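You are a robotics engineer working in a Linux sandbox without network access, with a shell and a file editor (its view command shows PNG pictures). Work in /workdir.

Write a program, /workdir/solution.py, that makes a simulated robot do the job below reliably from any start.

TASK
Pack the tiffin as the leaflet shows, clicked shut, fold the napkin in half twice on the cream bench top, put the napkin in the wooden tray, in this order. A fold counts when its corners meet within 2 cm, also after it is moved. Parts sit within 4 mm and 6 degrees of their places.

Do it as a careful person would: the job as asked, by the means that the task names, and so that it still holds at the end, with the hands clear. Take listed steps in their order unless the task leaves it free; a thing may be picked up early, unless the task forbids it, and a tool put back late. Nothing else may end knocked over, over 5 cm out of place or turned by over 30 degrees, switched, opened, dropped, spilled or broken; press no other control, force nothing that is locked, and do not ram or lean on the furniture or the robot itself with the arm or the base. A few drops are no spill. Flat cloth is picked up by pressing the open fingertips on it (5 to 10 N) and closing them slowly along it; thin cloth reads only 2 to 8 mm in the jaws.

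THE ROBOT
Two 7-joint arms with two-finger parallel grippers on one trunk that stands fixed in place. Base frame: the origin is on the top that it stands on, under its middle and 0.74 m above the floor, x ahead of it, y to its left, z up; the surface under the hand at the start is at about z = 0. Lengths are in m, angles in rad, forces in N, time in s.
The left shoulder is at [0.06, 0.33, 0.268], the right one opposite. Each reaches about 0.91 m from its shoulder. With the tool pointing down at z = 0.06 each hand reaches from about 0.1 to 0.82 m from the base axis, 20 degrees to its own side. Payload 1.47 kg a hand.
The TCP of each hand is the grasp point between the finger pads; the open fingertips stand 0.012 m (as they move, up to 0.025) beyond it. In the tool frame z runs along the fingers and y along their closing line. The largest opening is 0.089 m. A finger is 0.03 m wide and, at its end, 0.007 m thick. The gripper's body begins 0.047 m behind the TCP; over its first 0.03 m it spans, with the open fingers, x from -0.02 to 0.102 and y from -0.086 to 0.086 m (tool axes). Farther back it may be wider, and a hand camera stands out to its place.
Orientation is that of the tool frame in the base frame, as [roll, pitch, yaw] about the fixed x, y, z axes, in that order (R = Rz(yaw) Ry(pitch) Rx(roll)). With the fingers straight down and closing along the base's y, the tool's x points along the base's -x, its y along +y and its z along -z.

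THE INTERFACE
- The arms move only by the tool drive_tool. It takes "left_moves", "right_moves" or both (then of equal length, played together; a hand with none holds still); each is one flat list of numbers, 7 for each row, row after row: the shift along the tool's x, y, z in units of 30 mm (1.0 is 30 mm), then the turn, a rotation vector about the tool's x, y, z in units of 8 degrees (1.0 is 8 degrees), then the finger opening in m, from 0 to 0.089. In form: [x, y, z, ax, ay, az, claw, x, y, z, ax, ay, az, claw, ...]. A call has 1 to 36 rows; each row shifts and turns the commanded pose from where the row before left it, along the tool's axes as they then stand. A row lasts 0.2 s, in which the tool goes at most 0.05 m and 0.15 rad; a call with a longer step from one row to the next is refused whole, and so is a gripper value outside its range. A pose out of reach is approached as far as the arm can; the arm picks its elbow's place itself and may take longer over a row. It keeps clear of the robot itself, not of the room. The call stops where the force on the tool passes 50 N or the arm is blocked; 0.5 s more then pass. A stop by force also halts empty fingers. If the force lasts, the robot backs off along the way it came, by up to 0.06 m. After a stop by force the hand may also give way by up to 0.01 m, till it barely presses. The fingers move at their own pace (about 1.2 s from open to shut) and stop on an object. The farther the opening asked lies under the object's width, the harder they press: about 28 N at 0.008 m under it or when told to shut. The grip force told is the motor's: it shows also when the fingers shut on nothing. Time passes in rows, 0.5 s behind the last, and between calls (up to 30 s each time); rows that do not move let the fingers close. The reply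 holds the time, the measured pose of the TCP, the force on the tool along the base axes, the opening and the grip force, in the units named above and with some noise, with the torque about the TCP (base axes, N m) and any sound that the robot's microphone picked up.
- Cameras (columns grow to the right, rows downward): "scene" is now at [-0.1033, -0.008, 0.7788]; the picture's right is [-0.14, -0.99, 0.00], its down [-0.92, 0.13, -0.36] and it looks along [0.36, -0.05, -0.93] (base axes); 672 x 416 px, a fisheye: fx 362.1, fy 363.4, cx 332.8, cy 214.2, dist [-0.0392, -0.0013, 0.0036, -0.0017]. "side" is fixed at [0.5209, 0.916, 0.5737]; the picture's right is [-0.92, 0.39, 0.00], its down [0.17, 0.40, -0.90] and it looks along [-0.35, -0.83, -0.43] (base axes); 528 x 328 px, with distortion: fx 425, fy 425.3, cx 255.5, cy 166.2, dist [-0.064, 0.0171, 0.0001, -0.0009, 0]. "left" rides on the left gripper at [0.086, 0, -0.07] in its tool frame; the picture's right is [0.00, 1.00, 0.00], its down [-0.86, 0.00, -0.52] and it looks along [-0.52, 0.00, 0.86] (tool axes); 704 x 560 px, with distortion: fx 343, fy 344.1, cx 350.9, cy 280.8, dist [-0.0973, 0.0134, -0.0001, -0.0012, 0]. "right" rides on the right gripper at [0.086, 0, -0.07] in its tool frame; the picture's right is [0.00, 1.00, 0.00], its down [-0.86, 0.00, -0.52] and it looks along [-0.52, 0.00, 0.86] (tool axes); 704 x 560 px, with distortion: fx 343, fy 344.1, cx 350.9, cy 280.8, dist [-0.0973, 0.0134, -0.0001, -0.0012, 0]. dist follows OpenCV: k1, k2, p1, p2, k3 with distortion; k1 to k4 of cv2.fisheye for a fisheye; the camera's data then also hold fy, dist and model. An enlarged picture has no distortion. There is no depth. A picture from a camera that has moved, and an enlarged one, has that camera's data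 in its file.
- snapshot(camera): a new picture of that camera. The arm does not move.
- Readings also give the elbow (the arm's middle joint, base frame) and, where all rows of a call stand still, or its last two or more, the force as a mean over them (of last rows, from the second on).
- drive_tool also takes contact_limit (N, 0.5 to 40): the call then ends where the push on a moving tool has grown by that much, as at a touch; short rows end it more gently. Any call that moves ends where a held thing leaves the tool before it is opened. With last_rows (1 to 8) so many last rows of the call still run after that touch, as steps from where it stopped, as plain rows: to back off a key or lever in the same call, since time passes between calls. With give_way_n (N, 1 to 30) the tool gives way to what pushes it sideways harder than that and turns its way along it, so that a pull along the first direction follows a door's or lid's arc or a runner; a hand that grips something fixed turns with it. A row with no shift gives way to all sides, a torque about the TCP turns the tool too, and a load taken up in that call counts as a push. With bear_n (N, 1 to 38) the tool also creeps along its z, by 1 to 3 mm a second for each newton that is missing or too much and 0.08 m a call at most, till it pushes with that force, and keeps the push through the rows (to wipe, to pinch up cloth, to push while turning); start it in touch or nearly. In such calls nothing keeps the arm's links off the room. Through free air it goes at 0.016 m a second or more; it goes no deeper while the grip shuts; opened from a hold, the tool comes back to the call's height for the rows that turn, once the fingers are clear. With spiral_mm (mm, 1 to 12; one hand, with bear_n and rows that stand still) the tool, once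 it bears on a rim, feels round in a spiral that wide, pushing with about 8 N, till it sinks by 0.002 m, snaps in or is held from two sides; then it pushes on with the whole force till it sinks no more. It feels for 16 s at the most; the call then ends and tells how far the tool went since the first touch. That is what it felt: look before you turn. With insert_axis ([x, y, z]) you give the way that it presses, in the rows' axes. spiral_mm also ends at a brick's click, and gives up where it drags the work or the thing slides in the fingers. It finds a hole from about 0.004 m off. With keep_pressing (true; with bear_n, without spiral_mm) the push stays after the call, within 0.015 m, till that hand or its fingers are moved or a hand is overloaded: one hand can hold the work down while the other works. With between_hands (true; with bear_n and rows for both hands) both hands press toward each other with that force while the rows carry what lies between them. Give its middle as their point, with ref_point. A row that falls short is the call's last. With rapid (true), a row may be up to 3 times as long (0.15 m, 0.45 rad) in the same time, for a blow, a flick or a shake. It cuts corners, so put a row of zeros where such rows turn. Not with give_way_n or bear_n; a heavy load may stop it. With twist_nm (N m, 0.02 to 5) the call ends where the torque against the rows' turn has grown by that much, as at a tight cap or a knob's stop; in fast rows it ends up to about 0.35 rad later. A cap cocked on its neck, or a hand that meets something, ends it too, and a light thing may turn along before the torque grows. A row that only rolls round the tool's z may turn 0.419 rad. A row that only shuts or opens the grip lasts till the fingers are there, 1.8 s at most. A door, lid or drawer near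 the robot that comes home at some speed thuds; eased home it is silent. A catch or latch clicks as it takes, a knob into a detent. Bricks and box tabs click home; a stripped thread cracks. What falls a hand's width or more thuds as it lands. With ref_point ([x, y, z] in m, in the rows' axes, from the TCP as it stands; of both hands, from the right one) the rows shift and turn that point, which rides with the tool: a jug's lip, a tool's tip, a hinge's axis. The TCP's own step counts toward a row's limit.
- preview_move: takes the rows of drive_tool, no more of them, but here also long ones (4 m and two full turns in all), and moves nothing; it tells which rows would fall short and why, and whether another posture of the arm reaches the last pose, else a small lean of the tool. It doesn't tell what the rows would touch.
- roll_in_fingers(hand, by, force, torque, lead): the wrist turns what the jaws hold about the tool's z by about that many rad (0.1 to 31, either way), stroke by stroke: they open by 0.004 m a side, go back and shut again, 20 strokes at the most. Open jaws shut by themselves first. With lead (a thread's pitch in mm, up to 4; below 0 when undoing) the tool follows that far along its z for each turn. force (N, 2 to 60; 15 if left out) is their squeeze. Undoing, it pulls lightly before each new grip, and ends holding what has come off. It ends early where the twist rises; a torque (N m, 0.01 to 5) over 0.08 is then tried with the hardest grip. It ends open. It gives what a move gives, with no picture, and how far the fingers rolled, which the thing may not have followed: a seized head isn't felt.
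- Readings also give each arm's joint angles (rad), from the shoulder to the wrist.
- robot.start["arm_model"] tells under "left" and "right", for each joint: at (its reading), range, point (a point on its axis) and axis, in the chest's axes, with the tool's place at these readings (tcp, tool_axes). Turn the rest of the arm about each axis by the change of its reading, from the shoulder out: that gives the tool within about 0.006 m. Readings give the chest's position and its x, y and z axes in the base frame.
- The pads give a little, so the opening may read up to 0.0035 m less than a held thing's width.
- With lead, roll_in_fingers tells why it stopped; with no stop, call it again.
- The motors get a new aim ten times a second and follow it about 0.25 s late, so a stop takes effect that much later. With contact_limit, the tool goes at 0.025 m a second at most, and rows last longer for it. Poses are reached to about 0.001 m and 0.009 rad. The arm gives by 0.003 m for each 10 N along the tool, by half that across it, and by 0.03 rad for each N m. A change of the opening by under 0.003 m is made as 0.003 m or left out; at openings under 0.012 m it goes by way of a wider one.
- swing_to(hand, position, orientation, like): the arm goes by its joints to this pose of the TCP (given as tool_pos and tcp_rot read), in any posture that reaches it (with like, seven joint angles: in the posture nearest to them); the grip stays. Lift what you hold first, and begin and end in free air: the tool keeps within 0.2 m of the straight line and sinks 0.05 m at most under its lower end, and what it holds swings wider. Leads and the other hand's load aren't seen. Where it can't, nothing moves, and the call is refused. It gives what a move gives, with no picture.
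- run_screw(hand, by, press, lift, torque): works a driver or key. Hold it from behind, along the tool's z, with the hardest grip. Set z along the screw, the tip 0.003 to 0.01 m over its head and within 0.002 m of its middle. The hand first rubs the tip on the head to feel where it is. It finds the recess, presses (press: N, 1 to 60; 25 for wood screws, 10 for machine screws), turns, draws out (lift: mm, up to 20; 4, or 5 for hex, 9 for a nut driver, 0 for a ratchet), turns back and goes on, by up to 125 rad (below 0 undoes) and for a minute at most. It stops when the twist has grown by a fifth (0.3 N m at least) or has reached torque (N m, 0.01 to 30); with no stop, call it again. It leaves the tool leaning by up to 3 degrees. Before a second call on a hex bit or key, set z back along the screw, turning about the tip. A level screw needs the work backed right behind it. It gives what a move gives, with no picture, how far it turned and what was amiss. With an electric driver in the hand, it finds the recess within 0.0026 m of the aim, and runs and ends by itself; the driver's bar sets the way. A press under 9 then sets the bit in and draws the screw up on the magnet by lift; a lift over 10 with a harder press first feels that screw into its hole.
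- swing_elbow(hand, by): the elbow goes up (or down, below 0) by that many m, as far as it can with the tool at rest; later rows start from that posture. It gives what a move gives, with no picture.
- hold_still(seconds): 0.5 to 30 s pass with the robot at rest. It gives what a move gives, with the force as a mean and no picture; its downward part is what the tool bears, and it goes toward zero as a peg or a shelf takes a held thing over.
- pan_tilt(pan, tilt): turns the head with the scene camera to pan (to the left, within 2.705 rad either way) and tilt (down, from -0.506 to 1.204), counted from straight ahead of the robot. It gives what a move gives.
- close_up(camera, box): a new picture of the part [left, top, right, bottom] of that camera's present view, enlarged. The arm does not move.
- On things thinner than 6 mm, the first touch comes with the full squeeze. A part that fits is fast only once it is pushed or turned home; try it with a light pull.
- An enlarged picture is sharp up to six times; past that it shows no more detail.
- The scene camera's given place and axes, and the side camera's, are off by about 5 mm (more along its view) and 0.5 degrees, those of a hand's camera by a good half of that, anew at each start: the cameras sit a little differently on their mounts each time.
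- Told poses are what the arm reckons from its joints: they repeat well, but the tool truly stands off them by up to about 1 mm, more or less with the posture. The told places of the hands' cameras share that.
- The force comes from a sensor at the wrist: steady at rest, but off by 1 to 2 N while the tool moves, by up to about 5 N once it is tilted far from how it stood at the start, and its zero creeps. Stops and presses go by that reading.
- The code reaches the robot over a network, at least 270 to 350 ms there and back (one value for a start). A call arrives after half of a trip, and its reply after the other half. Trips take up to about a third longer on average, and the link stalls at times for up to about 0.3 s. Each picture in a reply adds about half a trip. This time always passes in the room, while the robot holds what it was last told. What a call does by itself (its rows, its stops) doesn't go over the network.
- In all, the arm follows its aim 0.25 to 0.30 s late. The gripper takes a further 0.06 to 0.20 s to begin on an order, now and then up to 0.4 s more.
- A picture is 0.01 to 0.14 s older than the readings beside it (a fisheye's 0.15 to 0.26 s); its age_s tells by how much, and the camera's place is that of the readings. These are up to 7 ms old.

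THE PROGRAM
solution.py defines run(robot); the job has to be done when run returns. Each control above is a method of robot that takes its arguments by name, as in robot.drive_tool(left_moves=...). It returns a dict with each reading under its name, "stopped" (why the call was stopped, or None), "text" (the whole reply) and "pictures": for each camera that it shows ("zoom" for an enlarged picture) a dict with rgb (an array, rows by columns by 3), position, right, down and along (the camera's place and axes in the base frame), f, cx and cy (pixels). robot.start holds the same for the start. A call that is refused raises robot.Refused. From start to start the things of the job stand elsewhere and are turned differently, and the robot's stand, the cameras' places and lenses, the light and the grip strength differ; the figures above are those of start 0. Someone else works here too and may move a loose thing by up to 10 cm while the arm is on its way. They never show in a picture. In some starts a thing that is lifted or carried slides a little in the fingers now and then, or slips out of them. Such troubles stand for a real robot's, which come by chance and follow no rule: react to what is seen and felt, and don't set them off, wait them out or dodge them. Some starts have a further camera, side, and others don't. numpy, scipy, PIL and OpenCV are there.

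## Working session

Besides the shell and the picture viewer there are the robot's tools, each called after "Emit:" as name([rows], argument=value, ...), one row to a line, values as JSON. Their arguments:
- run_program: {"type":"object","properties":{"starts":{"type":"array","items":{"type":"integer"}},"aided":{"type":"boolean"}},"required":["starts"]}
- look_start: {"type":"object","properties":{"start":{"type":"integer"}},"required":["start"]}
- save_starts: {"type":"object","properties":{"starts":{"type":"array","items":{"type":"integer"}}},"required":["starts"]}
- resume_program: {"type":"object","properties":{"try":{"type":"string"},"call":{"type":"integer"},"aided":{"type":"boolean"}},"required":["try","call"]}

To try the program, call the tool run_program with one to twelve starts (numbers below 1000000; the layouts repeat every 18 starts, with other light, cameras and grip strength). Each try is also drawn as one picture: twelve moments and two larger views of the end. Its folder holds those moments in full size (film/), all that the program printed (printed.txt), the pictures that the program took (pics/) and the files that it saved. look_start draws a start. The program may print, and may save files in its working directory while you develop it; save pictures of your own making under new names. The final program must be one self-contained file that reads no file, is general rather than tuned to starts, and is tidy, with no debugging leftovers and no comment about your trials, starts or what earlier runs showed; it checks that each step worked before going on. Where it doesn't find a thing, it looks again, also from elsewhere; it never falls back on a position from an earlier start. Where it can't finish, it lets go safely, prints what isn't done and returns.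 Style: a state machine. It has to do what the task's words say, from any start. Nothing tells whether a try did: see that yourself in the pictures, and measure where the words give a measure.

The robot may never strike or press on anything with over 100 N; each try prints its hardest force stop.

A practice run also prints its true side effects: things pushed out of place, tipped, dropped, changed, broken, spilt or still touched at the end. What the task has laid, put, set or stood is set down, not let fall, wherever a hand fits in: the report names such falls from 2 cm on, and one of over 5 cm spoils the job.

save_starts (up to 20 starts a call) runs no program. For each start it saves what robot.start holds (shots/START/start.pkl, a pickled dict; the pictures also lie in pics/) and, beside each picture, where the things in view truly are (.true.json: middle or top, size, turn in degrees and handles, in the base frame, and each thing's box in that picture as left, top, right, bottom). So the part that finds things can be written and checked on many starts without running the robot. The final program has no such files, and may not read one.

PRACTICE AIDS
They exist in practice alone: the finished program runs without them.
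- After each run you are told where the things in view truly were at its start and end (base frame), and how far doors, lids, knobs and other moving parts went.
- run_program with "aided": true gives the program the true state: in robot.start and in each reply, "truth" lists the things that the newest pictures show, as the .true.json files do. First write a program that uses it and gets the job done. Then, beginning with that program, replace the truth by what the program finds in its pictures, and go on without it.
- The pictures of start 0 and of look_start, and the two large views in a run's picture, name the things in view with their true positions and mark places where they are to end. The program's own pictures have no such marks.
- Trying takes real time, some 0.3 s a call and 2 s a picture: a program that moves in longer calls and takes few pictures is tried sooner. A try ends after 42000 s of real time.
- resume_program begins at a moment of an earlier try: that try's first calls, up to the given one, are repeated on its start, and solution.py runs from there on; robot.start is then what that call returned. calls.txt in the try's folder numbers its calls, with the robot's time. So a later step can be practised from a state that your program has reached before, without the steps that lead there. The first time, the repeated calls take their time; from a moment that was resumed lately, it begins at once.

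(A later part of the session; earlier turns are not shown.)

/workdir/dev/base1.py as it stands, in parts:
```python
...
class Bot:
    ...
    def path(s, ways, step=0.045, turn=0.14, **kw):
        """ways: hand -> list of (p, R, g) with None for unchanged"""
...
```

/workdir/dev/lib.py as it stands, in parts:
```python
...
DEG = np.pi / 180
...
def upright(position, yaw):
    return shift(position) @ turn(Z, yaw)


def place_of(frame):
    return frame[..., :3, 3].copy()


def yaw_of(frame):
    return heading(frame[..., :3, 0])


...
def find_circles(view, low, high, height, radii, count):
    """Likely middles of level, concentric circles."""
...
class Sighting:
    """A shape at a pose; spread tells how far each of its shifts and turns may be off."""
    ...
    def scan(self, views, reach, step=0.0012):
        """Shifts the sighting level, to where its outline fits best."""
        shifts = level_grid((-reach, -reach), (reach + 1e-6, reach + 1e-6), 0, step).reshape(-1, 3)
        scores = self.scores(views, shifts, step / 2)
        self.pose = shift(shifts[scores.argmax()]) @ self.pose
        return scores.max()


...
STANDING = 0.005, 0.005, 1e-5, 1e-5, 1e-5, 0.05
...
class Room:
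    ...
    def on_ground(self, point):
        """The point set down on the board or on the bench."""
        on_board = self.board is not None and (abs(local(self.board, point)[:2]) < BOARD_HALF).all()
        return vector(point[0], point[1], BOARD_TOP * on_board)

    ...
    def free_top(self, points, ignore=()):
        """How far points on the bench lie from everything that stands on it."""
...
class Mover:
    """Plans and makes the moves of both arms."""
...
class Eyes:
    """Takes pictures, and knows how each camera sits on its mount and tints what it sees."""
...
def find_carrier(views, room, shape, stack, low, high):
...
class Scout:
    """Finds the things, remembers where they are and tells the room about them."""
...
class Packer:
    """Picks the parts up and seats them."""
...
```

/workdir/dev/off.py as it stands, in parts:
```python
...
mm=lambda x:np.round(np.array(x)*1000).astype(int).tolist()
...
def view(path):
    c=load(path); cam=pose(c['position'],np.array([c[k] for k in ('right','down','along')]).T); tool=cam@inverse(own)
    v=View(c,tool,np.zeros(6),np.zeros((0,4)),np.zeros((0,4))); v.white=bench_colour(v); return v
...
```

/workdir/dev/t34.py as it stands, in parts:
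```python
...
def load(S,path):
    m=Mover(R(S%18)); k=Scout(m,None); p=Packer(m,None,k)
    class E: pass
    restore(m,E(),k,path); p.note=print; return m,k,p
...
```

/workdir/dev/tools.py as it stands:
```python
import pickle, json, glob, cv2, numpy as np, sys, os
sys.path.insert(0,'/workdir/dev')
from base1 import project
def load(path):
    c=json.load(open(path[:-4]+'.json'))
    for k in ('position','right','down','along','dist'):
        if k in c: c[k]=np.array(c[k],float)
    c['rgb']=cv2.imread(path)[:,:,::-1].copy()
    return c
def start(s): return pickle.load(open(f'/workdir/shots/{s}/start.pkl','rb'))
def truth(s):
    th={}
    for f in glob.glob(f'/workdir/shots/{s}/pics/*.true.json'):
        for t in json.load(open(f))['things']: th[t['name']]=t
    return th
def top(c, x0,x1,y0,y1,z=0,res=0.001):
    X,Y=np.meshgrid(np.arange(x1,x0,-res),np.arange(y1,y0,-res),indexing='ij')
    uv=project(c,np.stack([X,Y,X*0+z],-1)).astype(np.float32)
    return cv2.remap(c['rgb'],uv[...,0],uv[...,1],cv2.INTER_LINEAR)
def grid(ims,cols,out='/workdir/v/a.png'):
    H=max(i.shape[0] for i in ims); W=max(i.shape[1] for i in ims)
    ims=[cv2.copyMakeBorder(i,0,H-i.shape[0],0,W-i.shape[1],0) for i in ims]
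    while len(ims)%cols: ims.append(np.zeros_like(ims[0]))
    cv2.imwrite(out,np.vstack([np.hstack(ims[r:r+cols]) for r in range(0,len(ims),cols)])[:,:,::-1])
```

View /workdir/v/a.png

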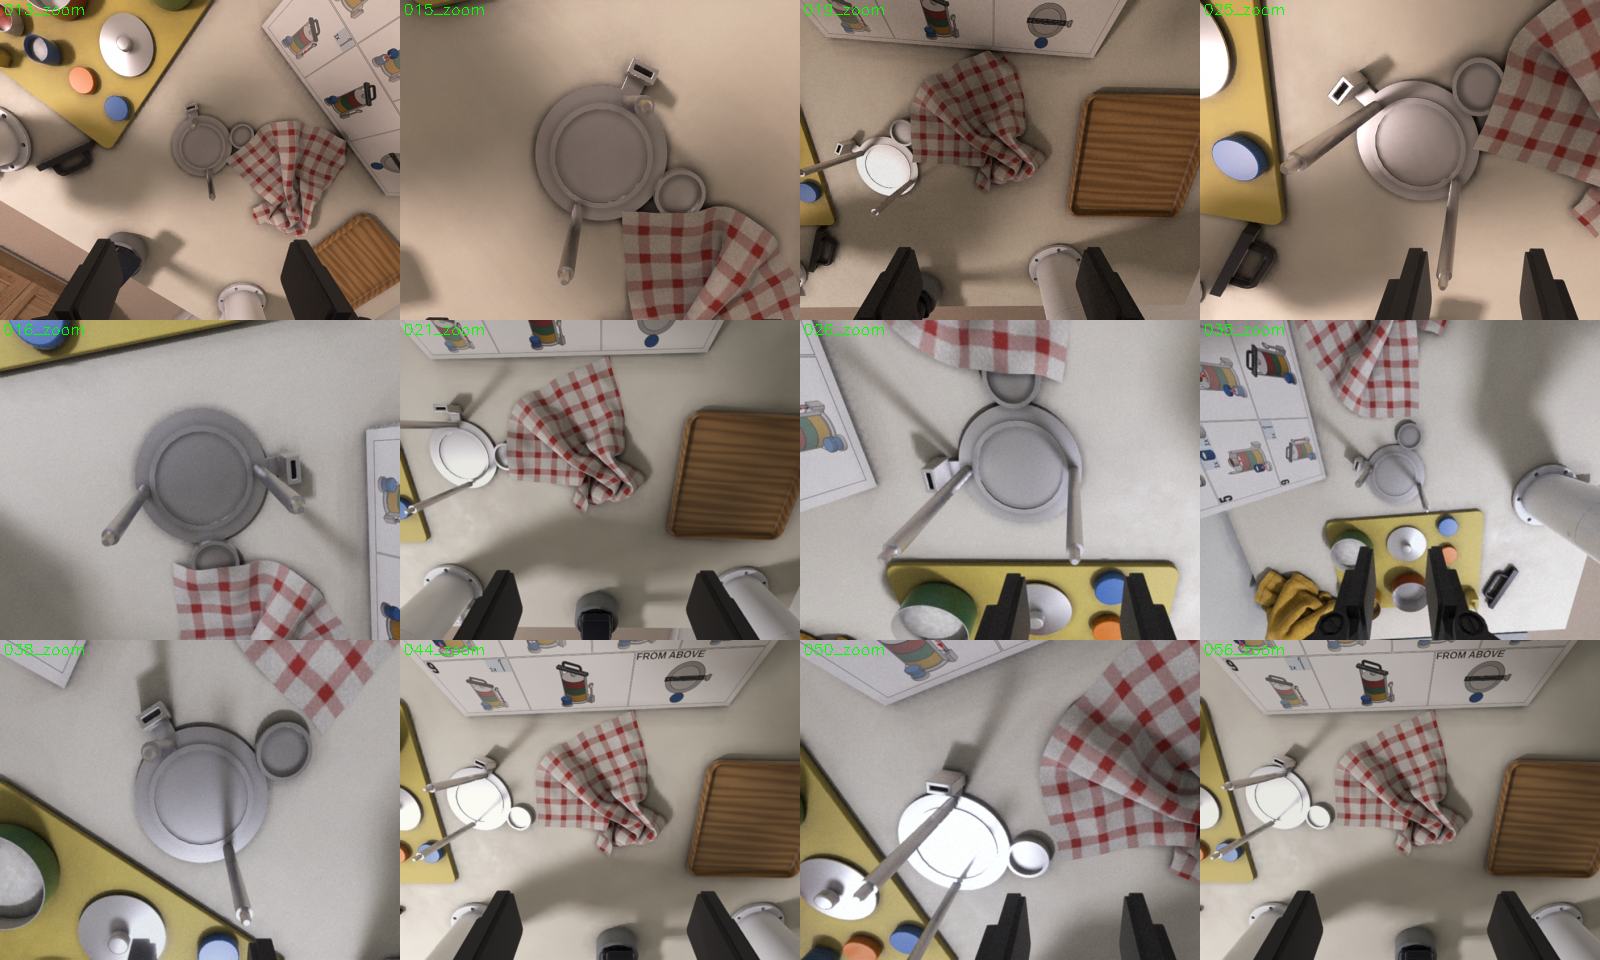

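```bash
cd /workdir; cat src/20_see.py; cat dev/off.py dev/t70.py dev/x_common.py dev/x_job.py dev/job.sh
```

```text
# ------------------------------------------------------------------ seeing

class View:
    """A picture, its camera, and the parts of the robot that may be in the way."""

    def __init__(self, picture, carrier, mount, cover, load):
        self.picture, self.rgb = picture, np.asarray(picture['rgb'], np.uint8)
        axes = np.array([picture[key] for key in ('right', 'down', 'along')]).T
        self.carrier, self.told = carrier, inverse(carrier) @ pose(picture['position'], axes)
        self.remount(mount)
        self.cover, self.load = cover[norm(cover[:, :3] - self.eye) > cover[:, 3] + 0.012], load
        self.tones = cv2.GaussianBlur(np.log(self.rgb.astype(np.float32) + 20), (0, 0), 0.9)
        self.grain = 0.003 + 3 * np.median(norm(self.tones[1:, :] - self.tones[:-1, :]))
        self.edges = edge_field(self.tones, self.grain)

    def remount(self, mount):
        """Shifts and turns the camera on its carrier."""
        self.camera = self.carrier @ nudged(self.told, mount)
        self.eye = place_of(self.camera)

    def project(self, points):
        lens, local = self.picture, (points - self.eye) @ self.camera[:3, :3]
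        x, y, depth = local[..., 0], local[..., 1], np.maximum(local[..., 2], 1e-3)
        if lens.get('model') == 'fisheye':
            away = np.hypot(x, y) + 1e-12
            angle = np.arctan2(away, depth)
            gain = angle * np.polyval([*lens['dist'][::-1], 1], angle ** 2) / away
            x, y = x * gain, y * gain
        else:
            k1, k2, p1, p2, k3 = lens.get('dist', np.zeros(5))
            x, y = np.clip(x / depth, -9, 9), np.clip(y / depth, -9, 9)
            square = x * x + y * y
            gain = np.polyval([k3, k2, k1, 1], np.minimum(square, 3))
            x, y = (x * gain + 2 * p1 * x * y + p2 * (square + 2 * x * x),
                    y * gain + 2 * p2 * x * y + p1 * (square + 2 * y * y))
        return np.stack([lens['cx'] + lens['f'] * x, lens['cy'] + lens.get('fy', lens['f']) * y], -1)

    def scale(self, point):
        """Pixels for a metre at this point."""
        return self.picture['f'] / max((point - self.eye) @ self.camera[:3, 2], 0.03)

    def inside(self, pixels):
        return ((pixels > 3) & (pixels < np.array(self.rgb.shape[1::-1]) - 4)).all(-1)

    def sees(self, points, held=False):
        balls = self.cover if held else np.vstack([self.cover, self.load])
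        rays, centres = points - self.eye, balls[:, :3] - self.eye
        lengths = norm(rays)[:, None]
        along = rays @ centres.T / lengths
        nearest = np.clip(along, 0, lengths)
        aside = norm(centres) ** 2 - 2 * nearest * along + nearest ** 2
        return (aside > (balls[:, 3] + 0.002) ** 2).all(1) & self.inside(self.project(points))

    def colours(self, points):
        return sample(self.rgb, self.project(points)).astype(float)

    def flattened(self, grid):
        """The picture redrawn on a grid of points, and where it really shows them."""
        coarse = grid[::4, ::4]
        seen = self.sees(coarse.reshape(-1, 3)).reshape(coarse.shape[:2]).astype(np.uint8)
        seen = cv2.resize(cv2.erode(seen, None), grid.shape[1::-1], interpolation=cv2.INTER_NEAREST)
        return self.colours(grid).astype(np.float32), seen > 0


def nudged(frame, change):
    return shift(place_of(frame) + change[:3]) @ spin(change[3:]) @ turn_of(frame)


def sample(image, pixels):
    flat = np.asarray(pixels, np.float32).reshape(-1, 2)
    padded = np.resize(flat, (len(flat) // 1024 + 1, 1024, 2))
    values = cv2.remap(image, padded, None, cv2.INTER_LINEAR, borderMode=cv2.BORDER_REPLICATE)
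    return values.reshape(-1, *image.shape[2:])[:len(flat)].reshape(*pixels.shape[:-1], *image.shape[2:])


def edge_field(tones, grain):
    """Cosine and sine of twice each pixel's edge direction, fading where the edge is within the grain."""
    dx, dy = (cv2.Sobel(tones, cv2.CV_32F, *order) / 8 for order in ((1, 0), (0, 1)))
    xx, yy, xy = (dx * dx).sum(2), (dy * dy).sum(2), (dx * dy).sum(2)
    return np.dstack([xx - yy, 2 * xy]) / (xx + yy + np.float32(grain) ** 2)[..., None]


def level_grid(low, high, height, pitch):
    x, y = np.meshgrid(np.arange(low[0], high[0], pitch), np.arange(low[1], high[1], pitch))
    return np.dstack([x, y, np.full_like(x, height)])


def peaks(scores, count, spacing):
    """Row and column of the highest local maxima."""
    scores = scores.astype(np.float32)
    rows, columns = np.nonzero(scores == cv2.dilate(scores, np.ones((2 * spacing + 1,) * 2, np.uint8)))
    return [(rows[i], columns[i]) for i in np.argsort(-scores[rows, columns])[:count]]


def find_circles(view, low, high, height, radii, count):
    """Likely middles of level, concentric circles."""
    pitch = 0.00125
    grid = level_grid(low, high, height, pitch)
    image, seen = view.flattened(grid)
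    field = edge_field(cv2.GaussianBlur(np.log(image + 20), (0, 0), 1.0), view.grain) * seen[..., None]
    reach = int(max(radii) / pitch) + 3
    y, x = np.mgrid[-reach:reach + 1, -reach:reach + 1] * pitch
    band = sum(np.exp(-0.5 * ((np.hypot(x, y) - radius) / pitch) ** 2) for radius in radii)
    twice = 2 * np.arctan2(y, x)
    scores = sum(cv2.filter2D(field[..., i], -1, band * wave(twice) / band.sum(), borderType=cv2.BORDER_CONSTANT)
                 for i, wave in enumerate((np.cos, np.sin)))
    return [grid[peak] for peak in peaks(scores, count, 6)]


def find_pattern(values, grid, pattern, reach, yaws, count=1):
    """Poses on the grid at which the values look most like pattern(x, y), with their scores."""
    pitch = grid[0, 1, 0] - grid[0, 0, 0]
    y, x = np.mgrid[-int(reach / pitch):int(reach / pitch) + 1, -int(reach / pitch):int(reach / pitch) + 1] * pitch
    scores = []
    for yaw in yaws:
        kernel = pattern(x * np.cos(yaw) + y * np.sin(yaw), y * np.cos(yaw) - x * np.sin(yaw)).astype(np.float32)
        kernel /= np.where(kernel > 0, kernel[kernel > 0].sum(), 1e-9 - kernel[kernel < 0].sum())
        scores.append(cv2.filter2D(values.astype(np.float32), -1, kernel, borderType=cv2.BORDER_CONSTANT))
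    best, which = np.max(scores, 0), np.argmax(scores, 0)
    return [(best[peak], upright(grid[peak], yaws[which[peak]])) for peak in peaks(best, count, 5)]


# Outlines are rows of a point, the line's direction there and a weight. A shape
# is a function that gives the outline as seen from an eye, in the thing's own frame.

def lines(points, directions, weights=1.0):
    points = np.asarray(points, float)
    return np.c_[points, unit(np.broadcast_to(directions, points.shape)), np.broadcast_to(weights, len(points))]


def circle(radius, centre, weight=1.0):
    count = int(np.clip(radius / 0.0005, 10, 64))
    outward = towards(np.arange(count) * 2 * np.pi / count)
    return lines(centre + radius * outward, np.cross(Z, outward), weight)


def polygon(corners, count, weight=1.0):
    corners, shares = np.array(corners, float), (np.arange(count)[:, None] + 0.5) / count
    return np.vstack([lines(a + shares * (b - a), b - a, weight) for a, b in zip(corners, np.roll(corners, -1, 0))])


def rectangle(centre, half_x, half_y, count, weight=1.0):
    return polygon(centre + np.array([[1, 1, 0], [-1, 1, 0], [-1, -1, 0], [1, -1, 0]]) * [half_x, half_y, 0],
                   count, weight)


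def rod(eye, path, radius):
    along = unit(np.gradient(path, axis=0))
    aside = unit(np.cross(along, eye - path))
    return np.vstack([lines(path + side * radius * aside, along) for side in (1, -1)])


def block(eye, centre, half):
    """The outer contour of a box."""
    faces, found = eye - centre, []
    for a, one, two in product(range(3), (1, -1), (1, -1)):
        b, c = (a + 1) % 3, (a + 2) % 3
        count = max(3, int(half[a] / 0.003))
        points = np.zeros((count, 3))
        points[:, a], points[:, b], points[:, c] = (np.arange(count) + 0.5) / count * 2 - 1, one, two
        if (one * faces[b] > half[b]) != (two * faces[c] > half[c]):
            found.append(lines(centre + points * half, np.eye(3)[a]))
    return np.vstack(found)


def can(eye, radius, foot, height, bevel=0.0003):
    """An upright cylinder: its top edge, the near half of its bottom edge, and its flanks."""
    top, bottom = circle(radius - bevel, foot + height * Z), circle(radius, foot, 0.6)
    near = ((bottom[:, :2] - foot[:2]) * (eye[:2] - bottom[:, :2])).sum(1) > 0
    away = norm(eye[:2] - foot[:2])
    spread = np.arccos(min(1.0, radius / (away + 1e-9)))
    heights = np.arange(0.004, height - 0.002, 0.005)[:, None] * Z
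    flanks = [lines(foot + radius * towards(heading(eye - foot) + side * spread) + heights, Z,
                    np.clip(away / radius - 1.3, 0, 1)) for side in (1, -1)]
    return np.vstack([top, bottom[near], *flanks])


def unscreened(eye, outline, radius, foot, height):
    """The outline without what an upright cylinder hides."""
    start, ray = outline[:, :3] - foot, eye - outline[:, :3]
    limit = (height - start[:, 2]) / np.where(ray[:, 2] > 1e-6, ray[:, 2], 1e-6)
    share = np.clip(-(start[:, :2] * ray[:, :2]).sum(1) / (norm(ray[:, :2]) ** 2 + 1e-12), 0, np.maximum(limit, 0))
    return outline[(limit < 0) | (norm(start[:, :2] + share[:, None] * ray[:, :2]) > radius)]


@dataclass
class Sighting:
    """A shape at a pose; spread tells how far each of its shifts and turns may be off."""
    shape: object
    pose: np.ndarray
    spread: tuple = (0.005, 0.005, 0.0005, 0.002, 0.002, 0.05)
    held: bool = False

    def outline(self, view):
        """Points in the base frame, the picture's directions across the lines there, and weights."""
        own = self.shape(apply(inverse(self.pose), view.eye))
        points, along = apply(self.pose, own[:, :3]), own[:, 3:6] @ self.pose[:3, :3].T
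        keep = view.sees(points, self.held) & (own[:, 6] > 0)
        points, along = points[keep], along[keep]
        across = unit(view.project(points + 1e-4 * along) - view.project(points))[:, ::-1] * [1, -1]
        return points, across, own[keep, 6], own[:, 6].sum()

    def scores(self, views, shifts, slack=0.0):
        """How well the outline lies on edges of the pictures, up to 1, for each shift."""
        total, count = np.zeros(len(shifts)), 1e-9
        for view in views:
            points, across, weights, whole = self.outline(view)
            if len(points):
                blur = slack * view.scale(points.mean(0))
                edges = cv2.GaussianBlur(view.edges, (0, 0), blur) if blur > 0.5 else view.edges
                twice = np.c_[across[:, 0] ** 2 - across[:, 1] ** 2, 2 * across[:, 0] * across[:, 1]]
                total += (sample(edges, view.project(points + shifts[:, None])) * twice).sum(2) @ weights
                count += weights.sum()
        return total / max(count, 0.5 * whole)

    def fan(self, degrees):
        """Sightings like this one, turned by up to so much either way."""
        return [replace(self, pose=self.pose @ turn(Z, yaw * DEG)) for yaw in range(-degrees, degrees + 1, 2)]

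    def score(self, views):
        return self.scores(views, np.zeros((1, 3)))[0]

    def scan(self, views, reach, step=0.0012):
        """Shifts the sighting level, to where its outline fits best."""
        shifts = level_grid((-reach, -reach), (reach + 1e-6, reach + 1e-6), 0, step).reshape(-1, 3)
        scores = self.scores(views, shifts, step / 2)
        self.pose = shift(shifts[scores.argmax()]) @ self.pose
        return scores.max()


def edges_near(view, pixels, across, reach):
    """For each pixel, how far across its line the likeliest edge lies, and how distinct that is."""
    step = max(0.5, reach / 10)
    offsets = np.arange(-reach - 2 * step, reach + 2.01 * step, step)
    profile = np.mean([sample(view.tones, (pixels + aside * across[:, ::-1] * [1, -1])[:, None]
                              + offsets[:, None] * across[:, None]) for aside in (-2, 0, 2)], axis=0)
    slope = norm(profile[:, 2:] - profile[:, :-2]) / (2 * step)
    before, at, after = slope[:, :-2], slope[:, 1:-1], slope[:, 2:]
    merit = np.minimum(at, 6 * view.grain) * np.exp(-(offsets[2:-2] / reach) ** 2) * (at >= before) * (at > after)
    best = np.arange(len(pixels)), merit.argmax(1)
    fine = 0.5 * (before[best] - after[best]) / (before[best] - 2 * at[best] + after[best] - 1e-9)
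    return (offsets[2:-2][best[1]] + step * np.clip(fine, -1, 1),
            np.clip(at[best] / view.grain - 0.4, 0, 1) * (merit[best] > 0))


def fit(views, sightings, reach=0.003, mount=None):
    """Moves the sightings onto the edges of the pictures. Given a mount, that is fitted too and returned."""
    spreads = np.concatenate([sighting.spread for sighting in sightings] + [[0.003] * 3 + [0.005] * 3])
    moved = np.zeros(len(spreads))
    for share in (1, 1, 0.6, 0.6, 0.35, 0.35, 0.2, 0.2, 0.2):
        for view in views if mount is not None else ():
            view.remount(mount)
        normal, right = np.diag(spreads ** -2.0), -moved / spreads ** 2
        for view, (i, sighting) in product(views, enumerate(sightings)):
            points, across, weights, _ = sighting.outline(view)
            if len(points) < 4:
                continue
            pixels, scale = view.project(points), view.scale(points.mean(0))
            window = max(2.0, share * reach * scale)
            misses, clarity = edges_near(view, pixels, across, window)
            weights = weights * clarity / (1 + (2.5 * misses / window) ** 2) / (0.5 + 0.0005 * scale) ** 2
            pull = np.array([((view.project(points + 1e-5 * axis) - pixels) * across).sum(1) / 1e-5
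                             for axis in (X, Y, Z)]).T
            jacobian = np.zeros((len(points), len(spreads)))
            jacobian[:, 6 * i:6 * i + 6] = np.c_[pull, np.cross(points - sighting.pose[:3, 3], pull)]
            if mount is not None:
                axes = view.carrier[:3, :3]
                jacobian[:, -6:] = -np.c_[pull @ axes, np.cross(points - view.eye, pull) @ axes]
            normal += jacobian.T * weights @ jacobian
            right += jacobian.T @ (weights * misses)
        step = np.linalg.solve(normal, right)
        moved += step
        for sighting, change in zip(sightings, step.reshape(-1, 6)):
            sighting.pose = nudged(sighting.pose, change)
        if mount is not None:
            mount = mount + step[-6:]
    return mount
import sys; sys.path.insert(0,'dev')
from lib import *
from tools import load
import glob, json
np.set_printoptions(precision=3,suppress=True,linewidth=200)
mm=lambda x:np.round(np.array(x)*1000).astype(int).tolist()
own=pose([0.086,0,-0.07],np.array([[0,1,0],[-0.857,0,-0.515],[-0.515,0,0.857]]).T)
def view(path):
    c=load(path); cam=pose(c['position'],np.array([c[k] for k in ('right','down','along')]).T); tool=cam@inverse(own)
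    v=View(c,tool,np.zeros(6),np.zeros((0,4)),np.zeros((0,4))); v.white=bench_colour(v); return v
def zooms(run): return sorted(glob.glob(f'runs/{run}/pics/*zoom.png'))
def heap(run):
    z=zooms(run); n=[int(p[-12:-9]) for p in z]
    return z[[i for i in range(8,len(n)) if n[i]-n[i-1]>=12][0]]
def aim_point(v):
    d=v.camera[:3,2]; c=v.picture; r=v.camera[:3,:3]@np.array([(v.rgb.shape[1]/2-c['cx'])/c['f'],(v.rgb.shape[0]/2-c['cy'])/c['f'],1]); return v.eye-r*v.eye[2]/r[2]
def top(v,g):
    return v.flattened(g.grid)[0].astype(np.uint8).copy()
def px(g,p): return tuple(int(x) for x in (np.array(p)[:2]-g.grid[0,0,:2])/0.0015)
import sys; sys.path.insert(0,'dev')
from off import *
import pickle
d=pickle.load(open(sorted(glob.glob('runs/096_start7/st_*.pkl'),key=lambda p:int(p.split('_')[-1][:-4]))[-1],'rb'))
class R: start=pickle.load(open('shots/7/start.pkl','rb'))
m=Mover(R); e=Eyes(m); k=Scout(m,e); p=Packer(m,e,k); m.room.__dict__.update(d['room']); k.carrier,k.places,k.seated=d['carrier'],d['places'],d['seated']; p.note=k.note=print
part=NAMED['salt lid']; pics=sorted(glob.glob('runs/096_start7/pics/*.png')); L=[q for q in pics if 'left' in q][-3:]; Zs=[q for q in pics if 'zoom' in q][-3:]
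def v(q):
    w=view(q); w.remount(d['mounts']['left']); w.white=d['whites']['left']; return w
views=[v(q) for q in L]; b=place_of(m.room.board)
fr=part.guesses(views,m.room,b-0.33,b+0.33); f=k.match(part,views,fr,0.01,coloured=0.55); sh=lambda f:(mm(apply(f,0.0065*Z)),round(np.arccos(f[2,2])/DEG),k.last)
print(len(fr),sh(f))
for q in Zs: g=k.match(part,[v(q)],[f],0.008); print(q,g is not None and sh(g),k.last)
k.record(part,f); m.right.joints=m.resting[m.right]; pl=p.plan(p.errand(part)); print(pl[0].name,np.round(f@pl[1],2))

import os
np.set_printoptions(precision=3, suppress=True, linewidth=200)
class Spy:
    def __init__(self, m, robot):
        self.t = {t['name']: t for t in robot.start.get('truth', [])}; self.m = m; call = m.call; self.n = 0
        def spy(control, **kw):
            try: r = call(control, **kw)
            except Setback as why: print('REFUSED', str(why)[:250], *([mm(kw['position']), np.round(kw['like'], 2), 'from', mm(place_of(m.arms[kw['hand'] == 'right'].pose)), np.round(m.arms[kw['hand'] == 'right'].joints, 2)] if 'like' in kw else []), file=open('log.txt', 'a')); raise
            self.n += 1
            for t in r.get('truth', []): self.t[t['name']] = t
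            if 'time_s' in r: self.time = r['time_s']
            self.text = r['text']
            return r
        m.call = spy
    def corners(self, cam='scene'):
        self.m.call('snapshot', camera=cam); return np.array(self.t['napkin']['own_corners'])
def spread(c): return norm(c[:, None] - c).max()
def mm(x): return np.round(np.array(x) * 1000).astype(int).tolist()
START = int(os.getcwd().split('start')[-1]) if 'start' in os.getcwd() else 0
def room_from_truth(room, t, packed=True):
    k = t['tiffin carrier']; C = upright([*k['centre'][:2], 0], k['yaw']*DEG) @ shift([-0.011, 0.022, 0])
    f = lambda x, y: tuple(apply(C, [x, y, 0])[:2])
    T = lambda x, y, r, z: tube((*f(x, y), z), r)
    room.tubes['carrier'] = [T(0, 0, 0.058, 0.008), T(0, -0.0785, 0.023, 0.012), T(0.0744, 0, 0.013, 0.037), T(0.0507, 0, 0.007, 0.155), T(-0.0507, 0, 0.007, 0.155)]
    room.tubes['tiffin'] = [T(0, 0, 0.06, 0.185), T(0, -0.0785, 0.023, 0.045), T(0.0744, 0, 0.015, 0.125)]
    k = t['napkin tray']; room.tray = upright([*k['top'][:2], 0], k['yaw']*DEG)
    k = t.get('yellow chopping board', {'centre': [0.35, 0.475] if t.get('tiffin spoon', {'centre': [1]})['centre'][0] > 0.18 else [0.3, 0.525], 'yaw': -90}); room.board = upright([*k['centre'][:2], 0], (k['yaw']+90)*DEG)
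    k = t['leaflet']; room.leaflet = upright([*k['centre'][:2], 0], (k['yaw']+90)*DEG) @ shift([-0.0965, 0, 0])
    room.right = min(-0.44, room.tray[1, 3] - 0.18); room.front = t['cream bench top']['top'][0] + 0.38
    return C
def why(m, arm, goals, width, ignore=(), partner=NOBODY):
    goals = in_pieces([goals], 0.1, 0.6)[0]; out = []
    for swing in (0, 1, -1):
        joints = arm.seeds(goals[0][None], swing)
        for n, g in enumerate(goals):
            joints, ok = arm.solve(g[None], joints)
            if not ok[0]: out.append(f'ik@{n}/{len(goals)} {np.round(joints[0], 1)}'); break
            column, upper, fore, _, hand = arm.balls(joints[0], width); links = np.vstack([upper, fore])
            terms = dict(hand=m.room.gap(hand, ignore), links=m.room.gap(links) - 0.01, self=ball_gap(hand, np.vstack([column, upper, MAST])) - 0.012, mast=ball_gap(links, MAST) - 0.015, fore=ball_gap(fore, column) + 0.01, partner=ball_gap(np.vstack([links, hand]), partner) - 0.016)
            k = min(terms, key=terms.get)
            if terms[k] < 0: out.append(f'{k}{mm(terms[k])}@{n}/{len(goals)}'); break
        else: return 'ok'
    return ','.join(out)
def setup(robot):
    m = Mover(robot); s = Spy(m, robot); e = Eyes(m); f = Folder(m, e)
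    room_from_truth(m.room, s.t)
    def note(*a):
        c = s.corners() if a[0] in ('back', 'over', 'done', 'done2', 'hung', 'done3') else None
        if c is not None:
            c = apply(inverse(f.sheet), c)
            if a[0] in ('hung', 'done3'): c = c - c.mean(0)
        print(*a, *([] if c is None else [str(mm(c)).replace(' ', '')]), *([mm(spread(c))] if a[0] in ('done2', 'done3') else []), end='\n' if a[0] in ('done', 'done2', 'done3') else '; ')
        return c
    f.note = note
    return m, s, e, f

import pickle, traceback
def hook(job, robot):
    m, e, k, p, f = job.mover, job.eyes, job.scout, job.packer, job.folder
    s = Spy(m, robot); log = open('log.txt', 'a')
    def true_carrier():
        t = s.t['tiffin carrier']; return upright([*t['centre'][:2], t['foot_top_z'][0]], t['yaw'] * DEG) @ shift([-0.011, 0.022, 0])
    def note(tag, *a):
        a = list(a)
        try:
            if tag in ('find', 'confirm', 'seat'):
                part, frame = a[:2]; t = s.t[{'cover': 'steel cover', 'handle': 'carrying handle', 'spoon': 'tiffin spoon', 'carrier': 'carrying handle'}.get(part.name, part.name)]
                if frame is not None:
                    own = {'handle': 0.0185 * Z, 'carrier': 0.0185 * Z, 'spoon': (0.005, 0, 0.053)}.get(part.name) if part.name in ('handle', 'spoon', 'carrier') else part.height / 2 * Z
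                    frame = mm(apply(frame, own) - t['centre'])
                a[:2] = part.name, frame
                if tag == 'seat': a += ['true', mm(apply(inverse(true_carrier()), t['centre']) - part.seat), t['tilt']]
            if tag == 'check': d = inverse(true_carrier()) @ a[0]; a[0] = (mm(place_of(d)[:2]), round(float(yaw_of(d) / DEG), 1))
            if tag in ('strip', 'quarter'):
                c = apply(inverse(f.hem if tag == 'strip' else f.quarter), np.array(s.t['napkin']['own_corners']))
                a += ['true', str(mm(c)).replace(' ', ''), *([mm(spread(c))] if tag == 'quarter' else [])]
        except KeyError: a = [x.name if hasattr(x, 'name') else mm(place_of(x)) if getattr(x, 'shape', 0) == (4, 4) else x for x in a]
        if tag == 'STATE':
            a += ['call', BASE[0] + s.n]
            pickle.dump(dict(state=a[0], room=m.room.__dict__, mounts=e.mounts, whites=e.whites, carrier=k.carrier, places=k.places, seated=k.seated, tried=p.tried, clicked=p.clicked, waiting=[q.name for q in job.waiting], spreads=job.spreads, to_do=job.to_do, aims=[(q.aim, q.opening) for q in m.arms],
                             folder={n: ([(c.pose, c.hems, c.score) for c in v] if n == 'tops' and v else v) for n, v in f.__dict__.items() if n in ('middle', 'hem', 'tops', 'sense', 'quarter', 'splays')}), open(f'st_{BASE[0] + s.n}.pkl', 'wb'))
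        print(f'{getattr(s, "time", 0):.0f}', tag, *a, file=log, flush=True)
    k.note = p.note = m.note = f.note = job.note = note
    return s
BASE = [0]
def revive(job, path):
    m, e, k, p, f = job.mover, job.eyes, job.scout, job.packer, job.folder
    d = pickle.load(open(path, 'rb')); m.room.__dict__.update(d['room']); e.mounts, e.whites = d['mounts'], d['whites']; k.carrier, k.places, k.seated = d['carrier'], d['places'], d['seated']
    p.tried, p.clicked = d.get('tried', {}), d.get('clicked', set()); job.waiting = [NAMED[n] for n in d.get('waiting', [n.name for n in PARTS if n.name not in k.seated])]; job.spreads = d.get('spreads', 0)
    job.to_do = d.get('to_do', job.to_do); f.__dict__.update(d.get('folder', {}))
    if f.tops: f.tops = [Corner(*c) for c in f.tops]
    for arm, (aim, opening) in zip(m.arms, d.get('aims', [])): arm.aim, arm.opening = aim, opening
    return d.get('state')
def mend_start(robot):
    st = dict(pickle.load(open(f'/workdir/shots/{START % 18}/start.pkl', 'rb'))); st.update({k: v for k, v in robot.start.items() if k not in ('pictures', 'truth')})
    st['truth'] = robot.start.get('truth', []); robot.start = st
RESUME = {}
def run(robot):
    try:
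        if START in RESUME:
            assert robot.start['time_s'] > 1, 'resume driver on a fresh start'
            r, call, *more = RESUME[START]; mend_start(robot); job = Job(robot); BASE[0] = call; hook(job, robot)
            state = revive(job, f'/workdir/runs/{r:03d}_start{START}/' + (more[0] if more else f'st_{call}.pkl')); job.eyes.look('left'); job.eyes.look('right')
            job.run(getattr(job, more[1] if more[1:] else state))
        else: job = Job(robot); hook(job, robot); job.run(job.survey)
    except Exception: print(traceback.format_exc()[-700:])
#!/bin/bash
# job.sh ['START: (run, call[, pkl, state])', ...] [extra devfile]
cd /workdir; echo "RESUME = {$1}" > /tmp/e_job.py
dev/build.sh dev/x_common.py dev/x_job.py $2 /tmp/e_job.py; python3 -c "import solution"
```

```bash
cd /workdir; dev/job.sh >/dev/null; cat > dev/t71.py <<'EOF'
import sys; sys.path.insert(0,'dev')
from off import *
import pickle
def state(run,n):
    d=pickle.load(open(f'runs/{run}/st_{n}.pkl','rb'))
    class R: start=pickle.load(open(f'shots/{int(run.split("start")[1])%18}/start.pkl','rb'))
    m=Mover(R); e=Eyes(m); k=Scout(m,e); p=Packer(m,e,k); m.room.__dict__.update(d['room']); k.carrier,k.places,k.seated=d['carrier'],d['places'],d['seated']; p.note=k.note=m.note=print
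    return d,m,e,k,p
if __name__=='__main__':
  for run,n,pics in (('126_start58',12,('013','015')),('126_start67',38,('035','038'))):
    d,m,e,k,p=state(run,n)
    print(run,mm(place_of(k.carrier)),yaw_of(k.carrier)/DEG)
    mid=place_of(k.carrier)
    for q,reach in zip(pics,(0.17,0.03)):
        v=view(f'runs/{run}/pics/{q}_zoom.png')
        low,high=mid-reach-0.07,mid+reach+0.07
        c=find_circles(v,low,high,0.006,[0.058,0.045,0.0405],25)
        print(q,[(mm(x[:2]),mm(m.room.free_top(x,['carrier']))) for x in c[:6]])
        s,me=find_carrier([v],m.room,k.outline,0,low,high); print(mm(place_of(s.pose)),yaw_of(s.pose)/DEG,me)
        gs=[Sighting(k.outline,upright(m.room.on_ground(c[0]),y),STANDING) for y in np.arange(0,360,5)*DEG]
        print(np.round([g.scan([v],0.006,0.002) for g in gs],2))
        mid=place_of(s.pose)
EOF
python3 dev/t71.py; cat shots/4/pics/000_scene.true.json | python3 -c "
import json,sys
for t in json.load(sys.stdin) if True else 0:
    print(t if isinstance(t,str) else (t['name'],t.get('centre'),t.get('yaw')))" | head -20
```

```text
126_start58 [307, 13, 0] 102.23174641926936
013 [([304, 14], 137), ([352, 211], -59), ([429, -201], 50), ([139, 207], 42), ([447, -183], 36), ([358, -58], 123)]
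[305, 13, 0] 54.91534642427056 0.6117446569615632
[0.23 0.23 0.23 0.21 0.21 0.2  0.19 0.19 0.22 0.29 0.35 0.49 0.41 0.32 0.24 0.19 0.21 0.24 0.25 0.24 0.23 0.24 0.23 0.26 0.27 0.23 0.23 0.27 0.23 0.23 0.23 0.22 0.2  0.22 0.24 0.23 0.24 0.25 0.23
 0.23 0.22 0.23 0.22 0.22 0.24 0.29 0.28 0.34 0.33 0.3  0.27 0.23 0.23 0.23 0.23 0.22 0.24 0.24 0.24 0.26 0.27 0.26 0.26 0.27 0.21 0.23 0.25 0.27 0.24 0.23 0.24 0.23]
015 [([303, 16], 136), ([217, -47], 166), ([310, -82], 163), ([368, -58], 114), ([293, -87], 176), ([298, -77], 173)]
[307, 13, 0] 102.2214886251027 0.4179395678844436
[0.23 0.21 0.2  0.2  0.22 0.21 0.21 0.2  0.21 0.26 0.3  0.41 0.36 0.29 0.24 0.18 0.2  0.22 0.26 0.24 0.27 0.23 0.22 0.23 0.23 0.2  0.21 0.21 0.22 0.22 0.2  0.19 0.18 0.2  0.22 0.21 0.22 0.21 0.21
 0.21 0.22 0.22 0.22 0.22 0.23 0.27 0.25 0.3  0.27 0.26 0.23 0.22 0.22 0.23 0.24 0.23 0.25 0.24 0.22 0.23 0.22 0.22 0.26 0.24 0.21 0.2  0.2  0.2  0.21 0.22 0.24 0.22]
126_start67 [402, 173, 0] -105.46902060606476
035 [([361, 266], 81), ([479, 402], -44), ([556, 88], -46), ([349, 412], -65), ([371, 281], 66), ([357, 289], 57)]
[360, 266, 0] -25.099789868464747 0.5582762290001007
[0.22 0.22 0.2  0.18 0.18 0.18 0.18 0.21 0.2  0.16 0.14 0.15 0.16 0.18 0.16 0.16 0.14 0.12 0.12 0.11 0.12 0.14 0.16 0.17 0.19 0.18 0.19 0.2  0.23 0.26 0.27 0.31 0.24 0.22 0.2  0.18 0.19 0.16 0.15
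 0.15 0.16 0.2  0.21 0.2  0.19 0.17 0.15 0.13 0.18 0.2  0.17 0.16 0.14 0.13 0.15 0.15 0.14 0.15 0.16 0.18 0.18 0.18 0.17 0.16 0.17 0.26 0.32 0.46 0.4  0.27 0.21 0.2 ]
038 [([362, 264], 83), ([370, 280], 67), ([260, 269], 79), ([399, 171], 88), ([260, 282], 65), ([450, 302], 44)]
[402, 173, 0] -105.4944337570767 0.3900725914306837
[0.17 0.18 0.19 0.17 0.16 0.16 0.17 0.19 0.18 0.15 0.14 0.15 0.16 0.17 0.16 0.12 0.1  0.12 0.14 0.14 0.15 0.16 0.17 0.16 0.17 0.17 0.18 0.2  0.21 0.24 0.24 0.26 0.19 0.19 0.15 0.14 0.14 0.14 0.14
 0.14 0.14 0.15 0.18 0.19 0.21 0.2  0.17 0.12 0.13 0.14 0.16 0.17 0.16 0.14 0.14 0.15 0.15 0.16 0.17 0.16 0.17 0.18 0.17 0.16 0.16 0.22 0.27 0.42 0.32 0.23 0.16 0.16]
time_s
things
```

```bash
cd /workdir; cat runs/126_start67/printed.txt | cut -c1-250 | head -20; sed -n 30,90p runs/126_start67/calls.txt | cut -c1-100 | awk '{printf "%s | ", $0} END {print ""}'; tail -3 runs/126_start67/log.txt
```

```text
uncover: the carrier is no longer where it was
uncover: the carrier is no longer where it was
uncover: the carrier is no longer where it was
uncover: the carrier is no longer where it was
uncover: the carrier is no longer where it was
uncover: the carrier is no longer where it was
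uncover: the carrier is no longer where it was
Not done: packing the tiffin, folding the napkin, putting the napkin in the tray
30 77.0 s swing_to | 31 79.9 s drive_tool | 32 82.6 s swing_to | 33 83.0 s close_up | 34 86.7 s swing_to | 35 88.2 s drive_tool | 36 90.4 s swing_to | 37 91.9 s drive_tool | 38 92.5 s close_up | 39 95.9 s swing_to | 40 98.4 s drive_tool | 41 101.2 s swing_to | 42 101.6 s close_up | 43 104.0 s drive_tool | 44 106.8 s swing_to | 45 108.3 s drive_tool | 46 111.4 s swing_to | 47 111.7 s close_up | 48 114.5 s swing_to | 49 116.7 s drive_tool | 50 119.5 s swing_to | 51 119.9 s close_up | 52 123.5 s swing_to | 53 125.0 s drive_tool | 54 127.3 s swing_to | 55 127.8 s close_up | 56 131.2 s swing_to | 57 133.5 s drive_tool | 58 136.3 s swing_to | 59 136.8 s close_up | 60 140.3 s swing_to | 61 141.9 s drive_tool | 62 145.0 s swing_to | 63 145.3 s close_up | 64 148.7 s swing_to | 65 150.8 s drive_tool | 66 153.5 s swing_to | 67 153.9 s close_up | 68 157.5 s swing_to | 69 158.9 s drive_tool | 70 162.0 s swing_to | 71 162.3 s close_up | 72 165.7 s swing_to | 73 167.9 s drive_tool | 74 170.8 s swing_to | 75 171.2 s close_up | 76 174.5 s swing_to | 77 176.8 s swing_to | 78 177.1 s close_up | 79 179.7 s swing_to | 80 182.7 s drive_tool | 81 185.6 s swing_to | 82 185.9 s close_up | 83 189.5 s swing_to | 84 191.1 s drive_tool | 85 194.2 s swing_to | 86 194.6 s close_up | 87 197.9 s swing_to | 
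186 draw left [-22, 90, 0] 0 17
194 check ([76, -64], -75.8) 0.22
194 SETBACK uncover the carrier is no longer where it was
```

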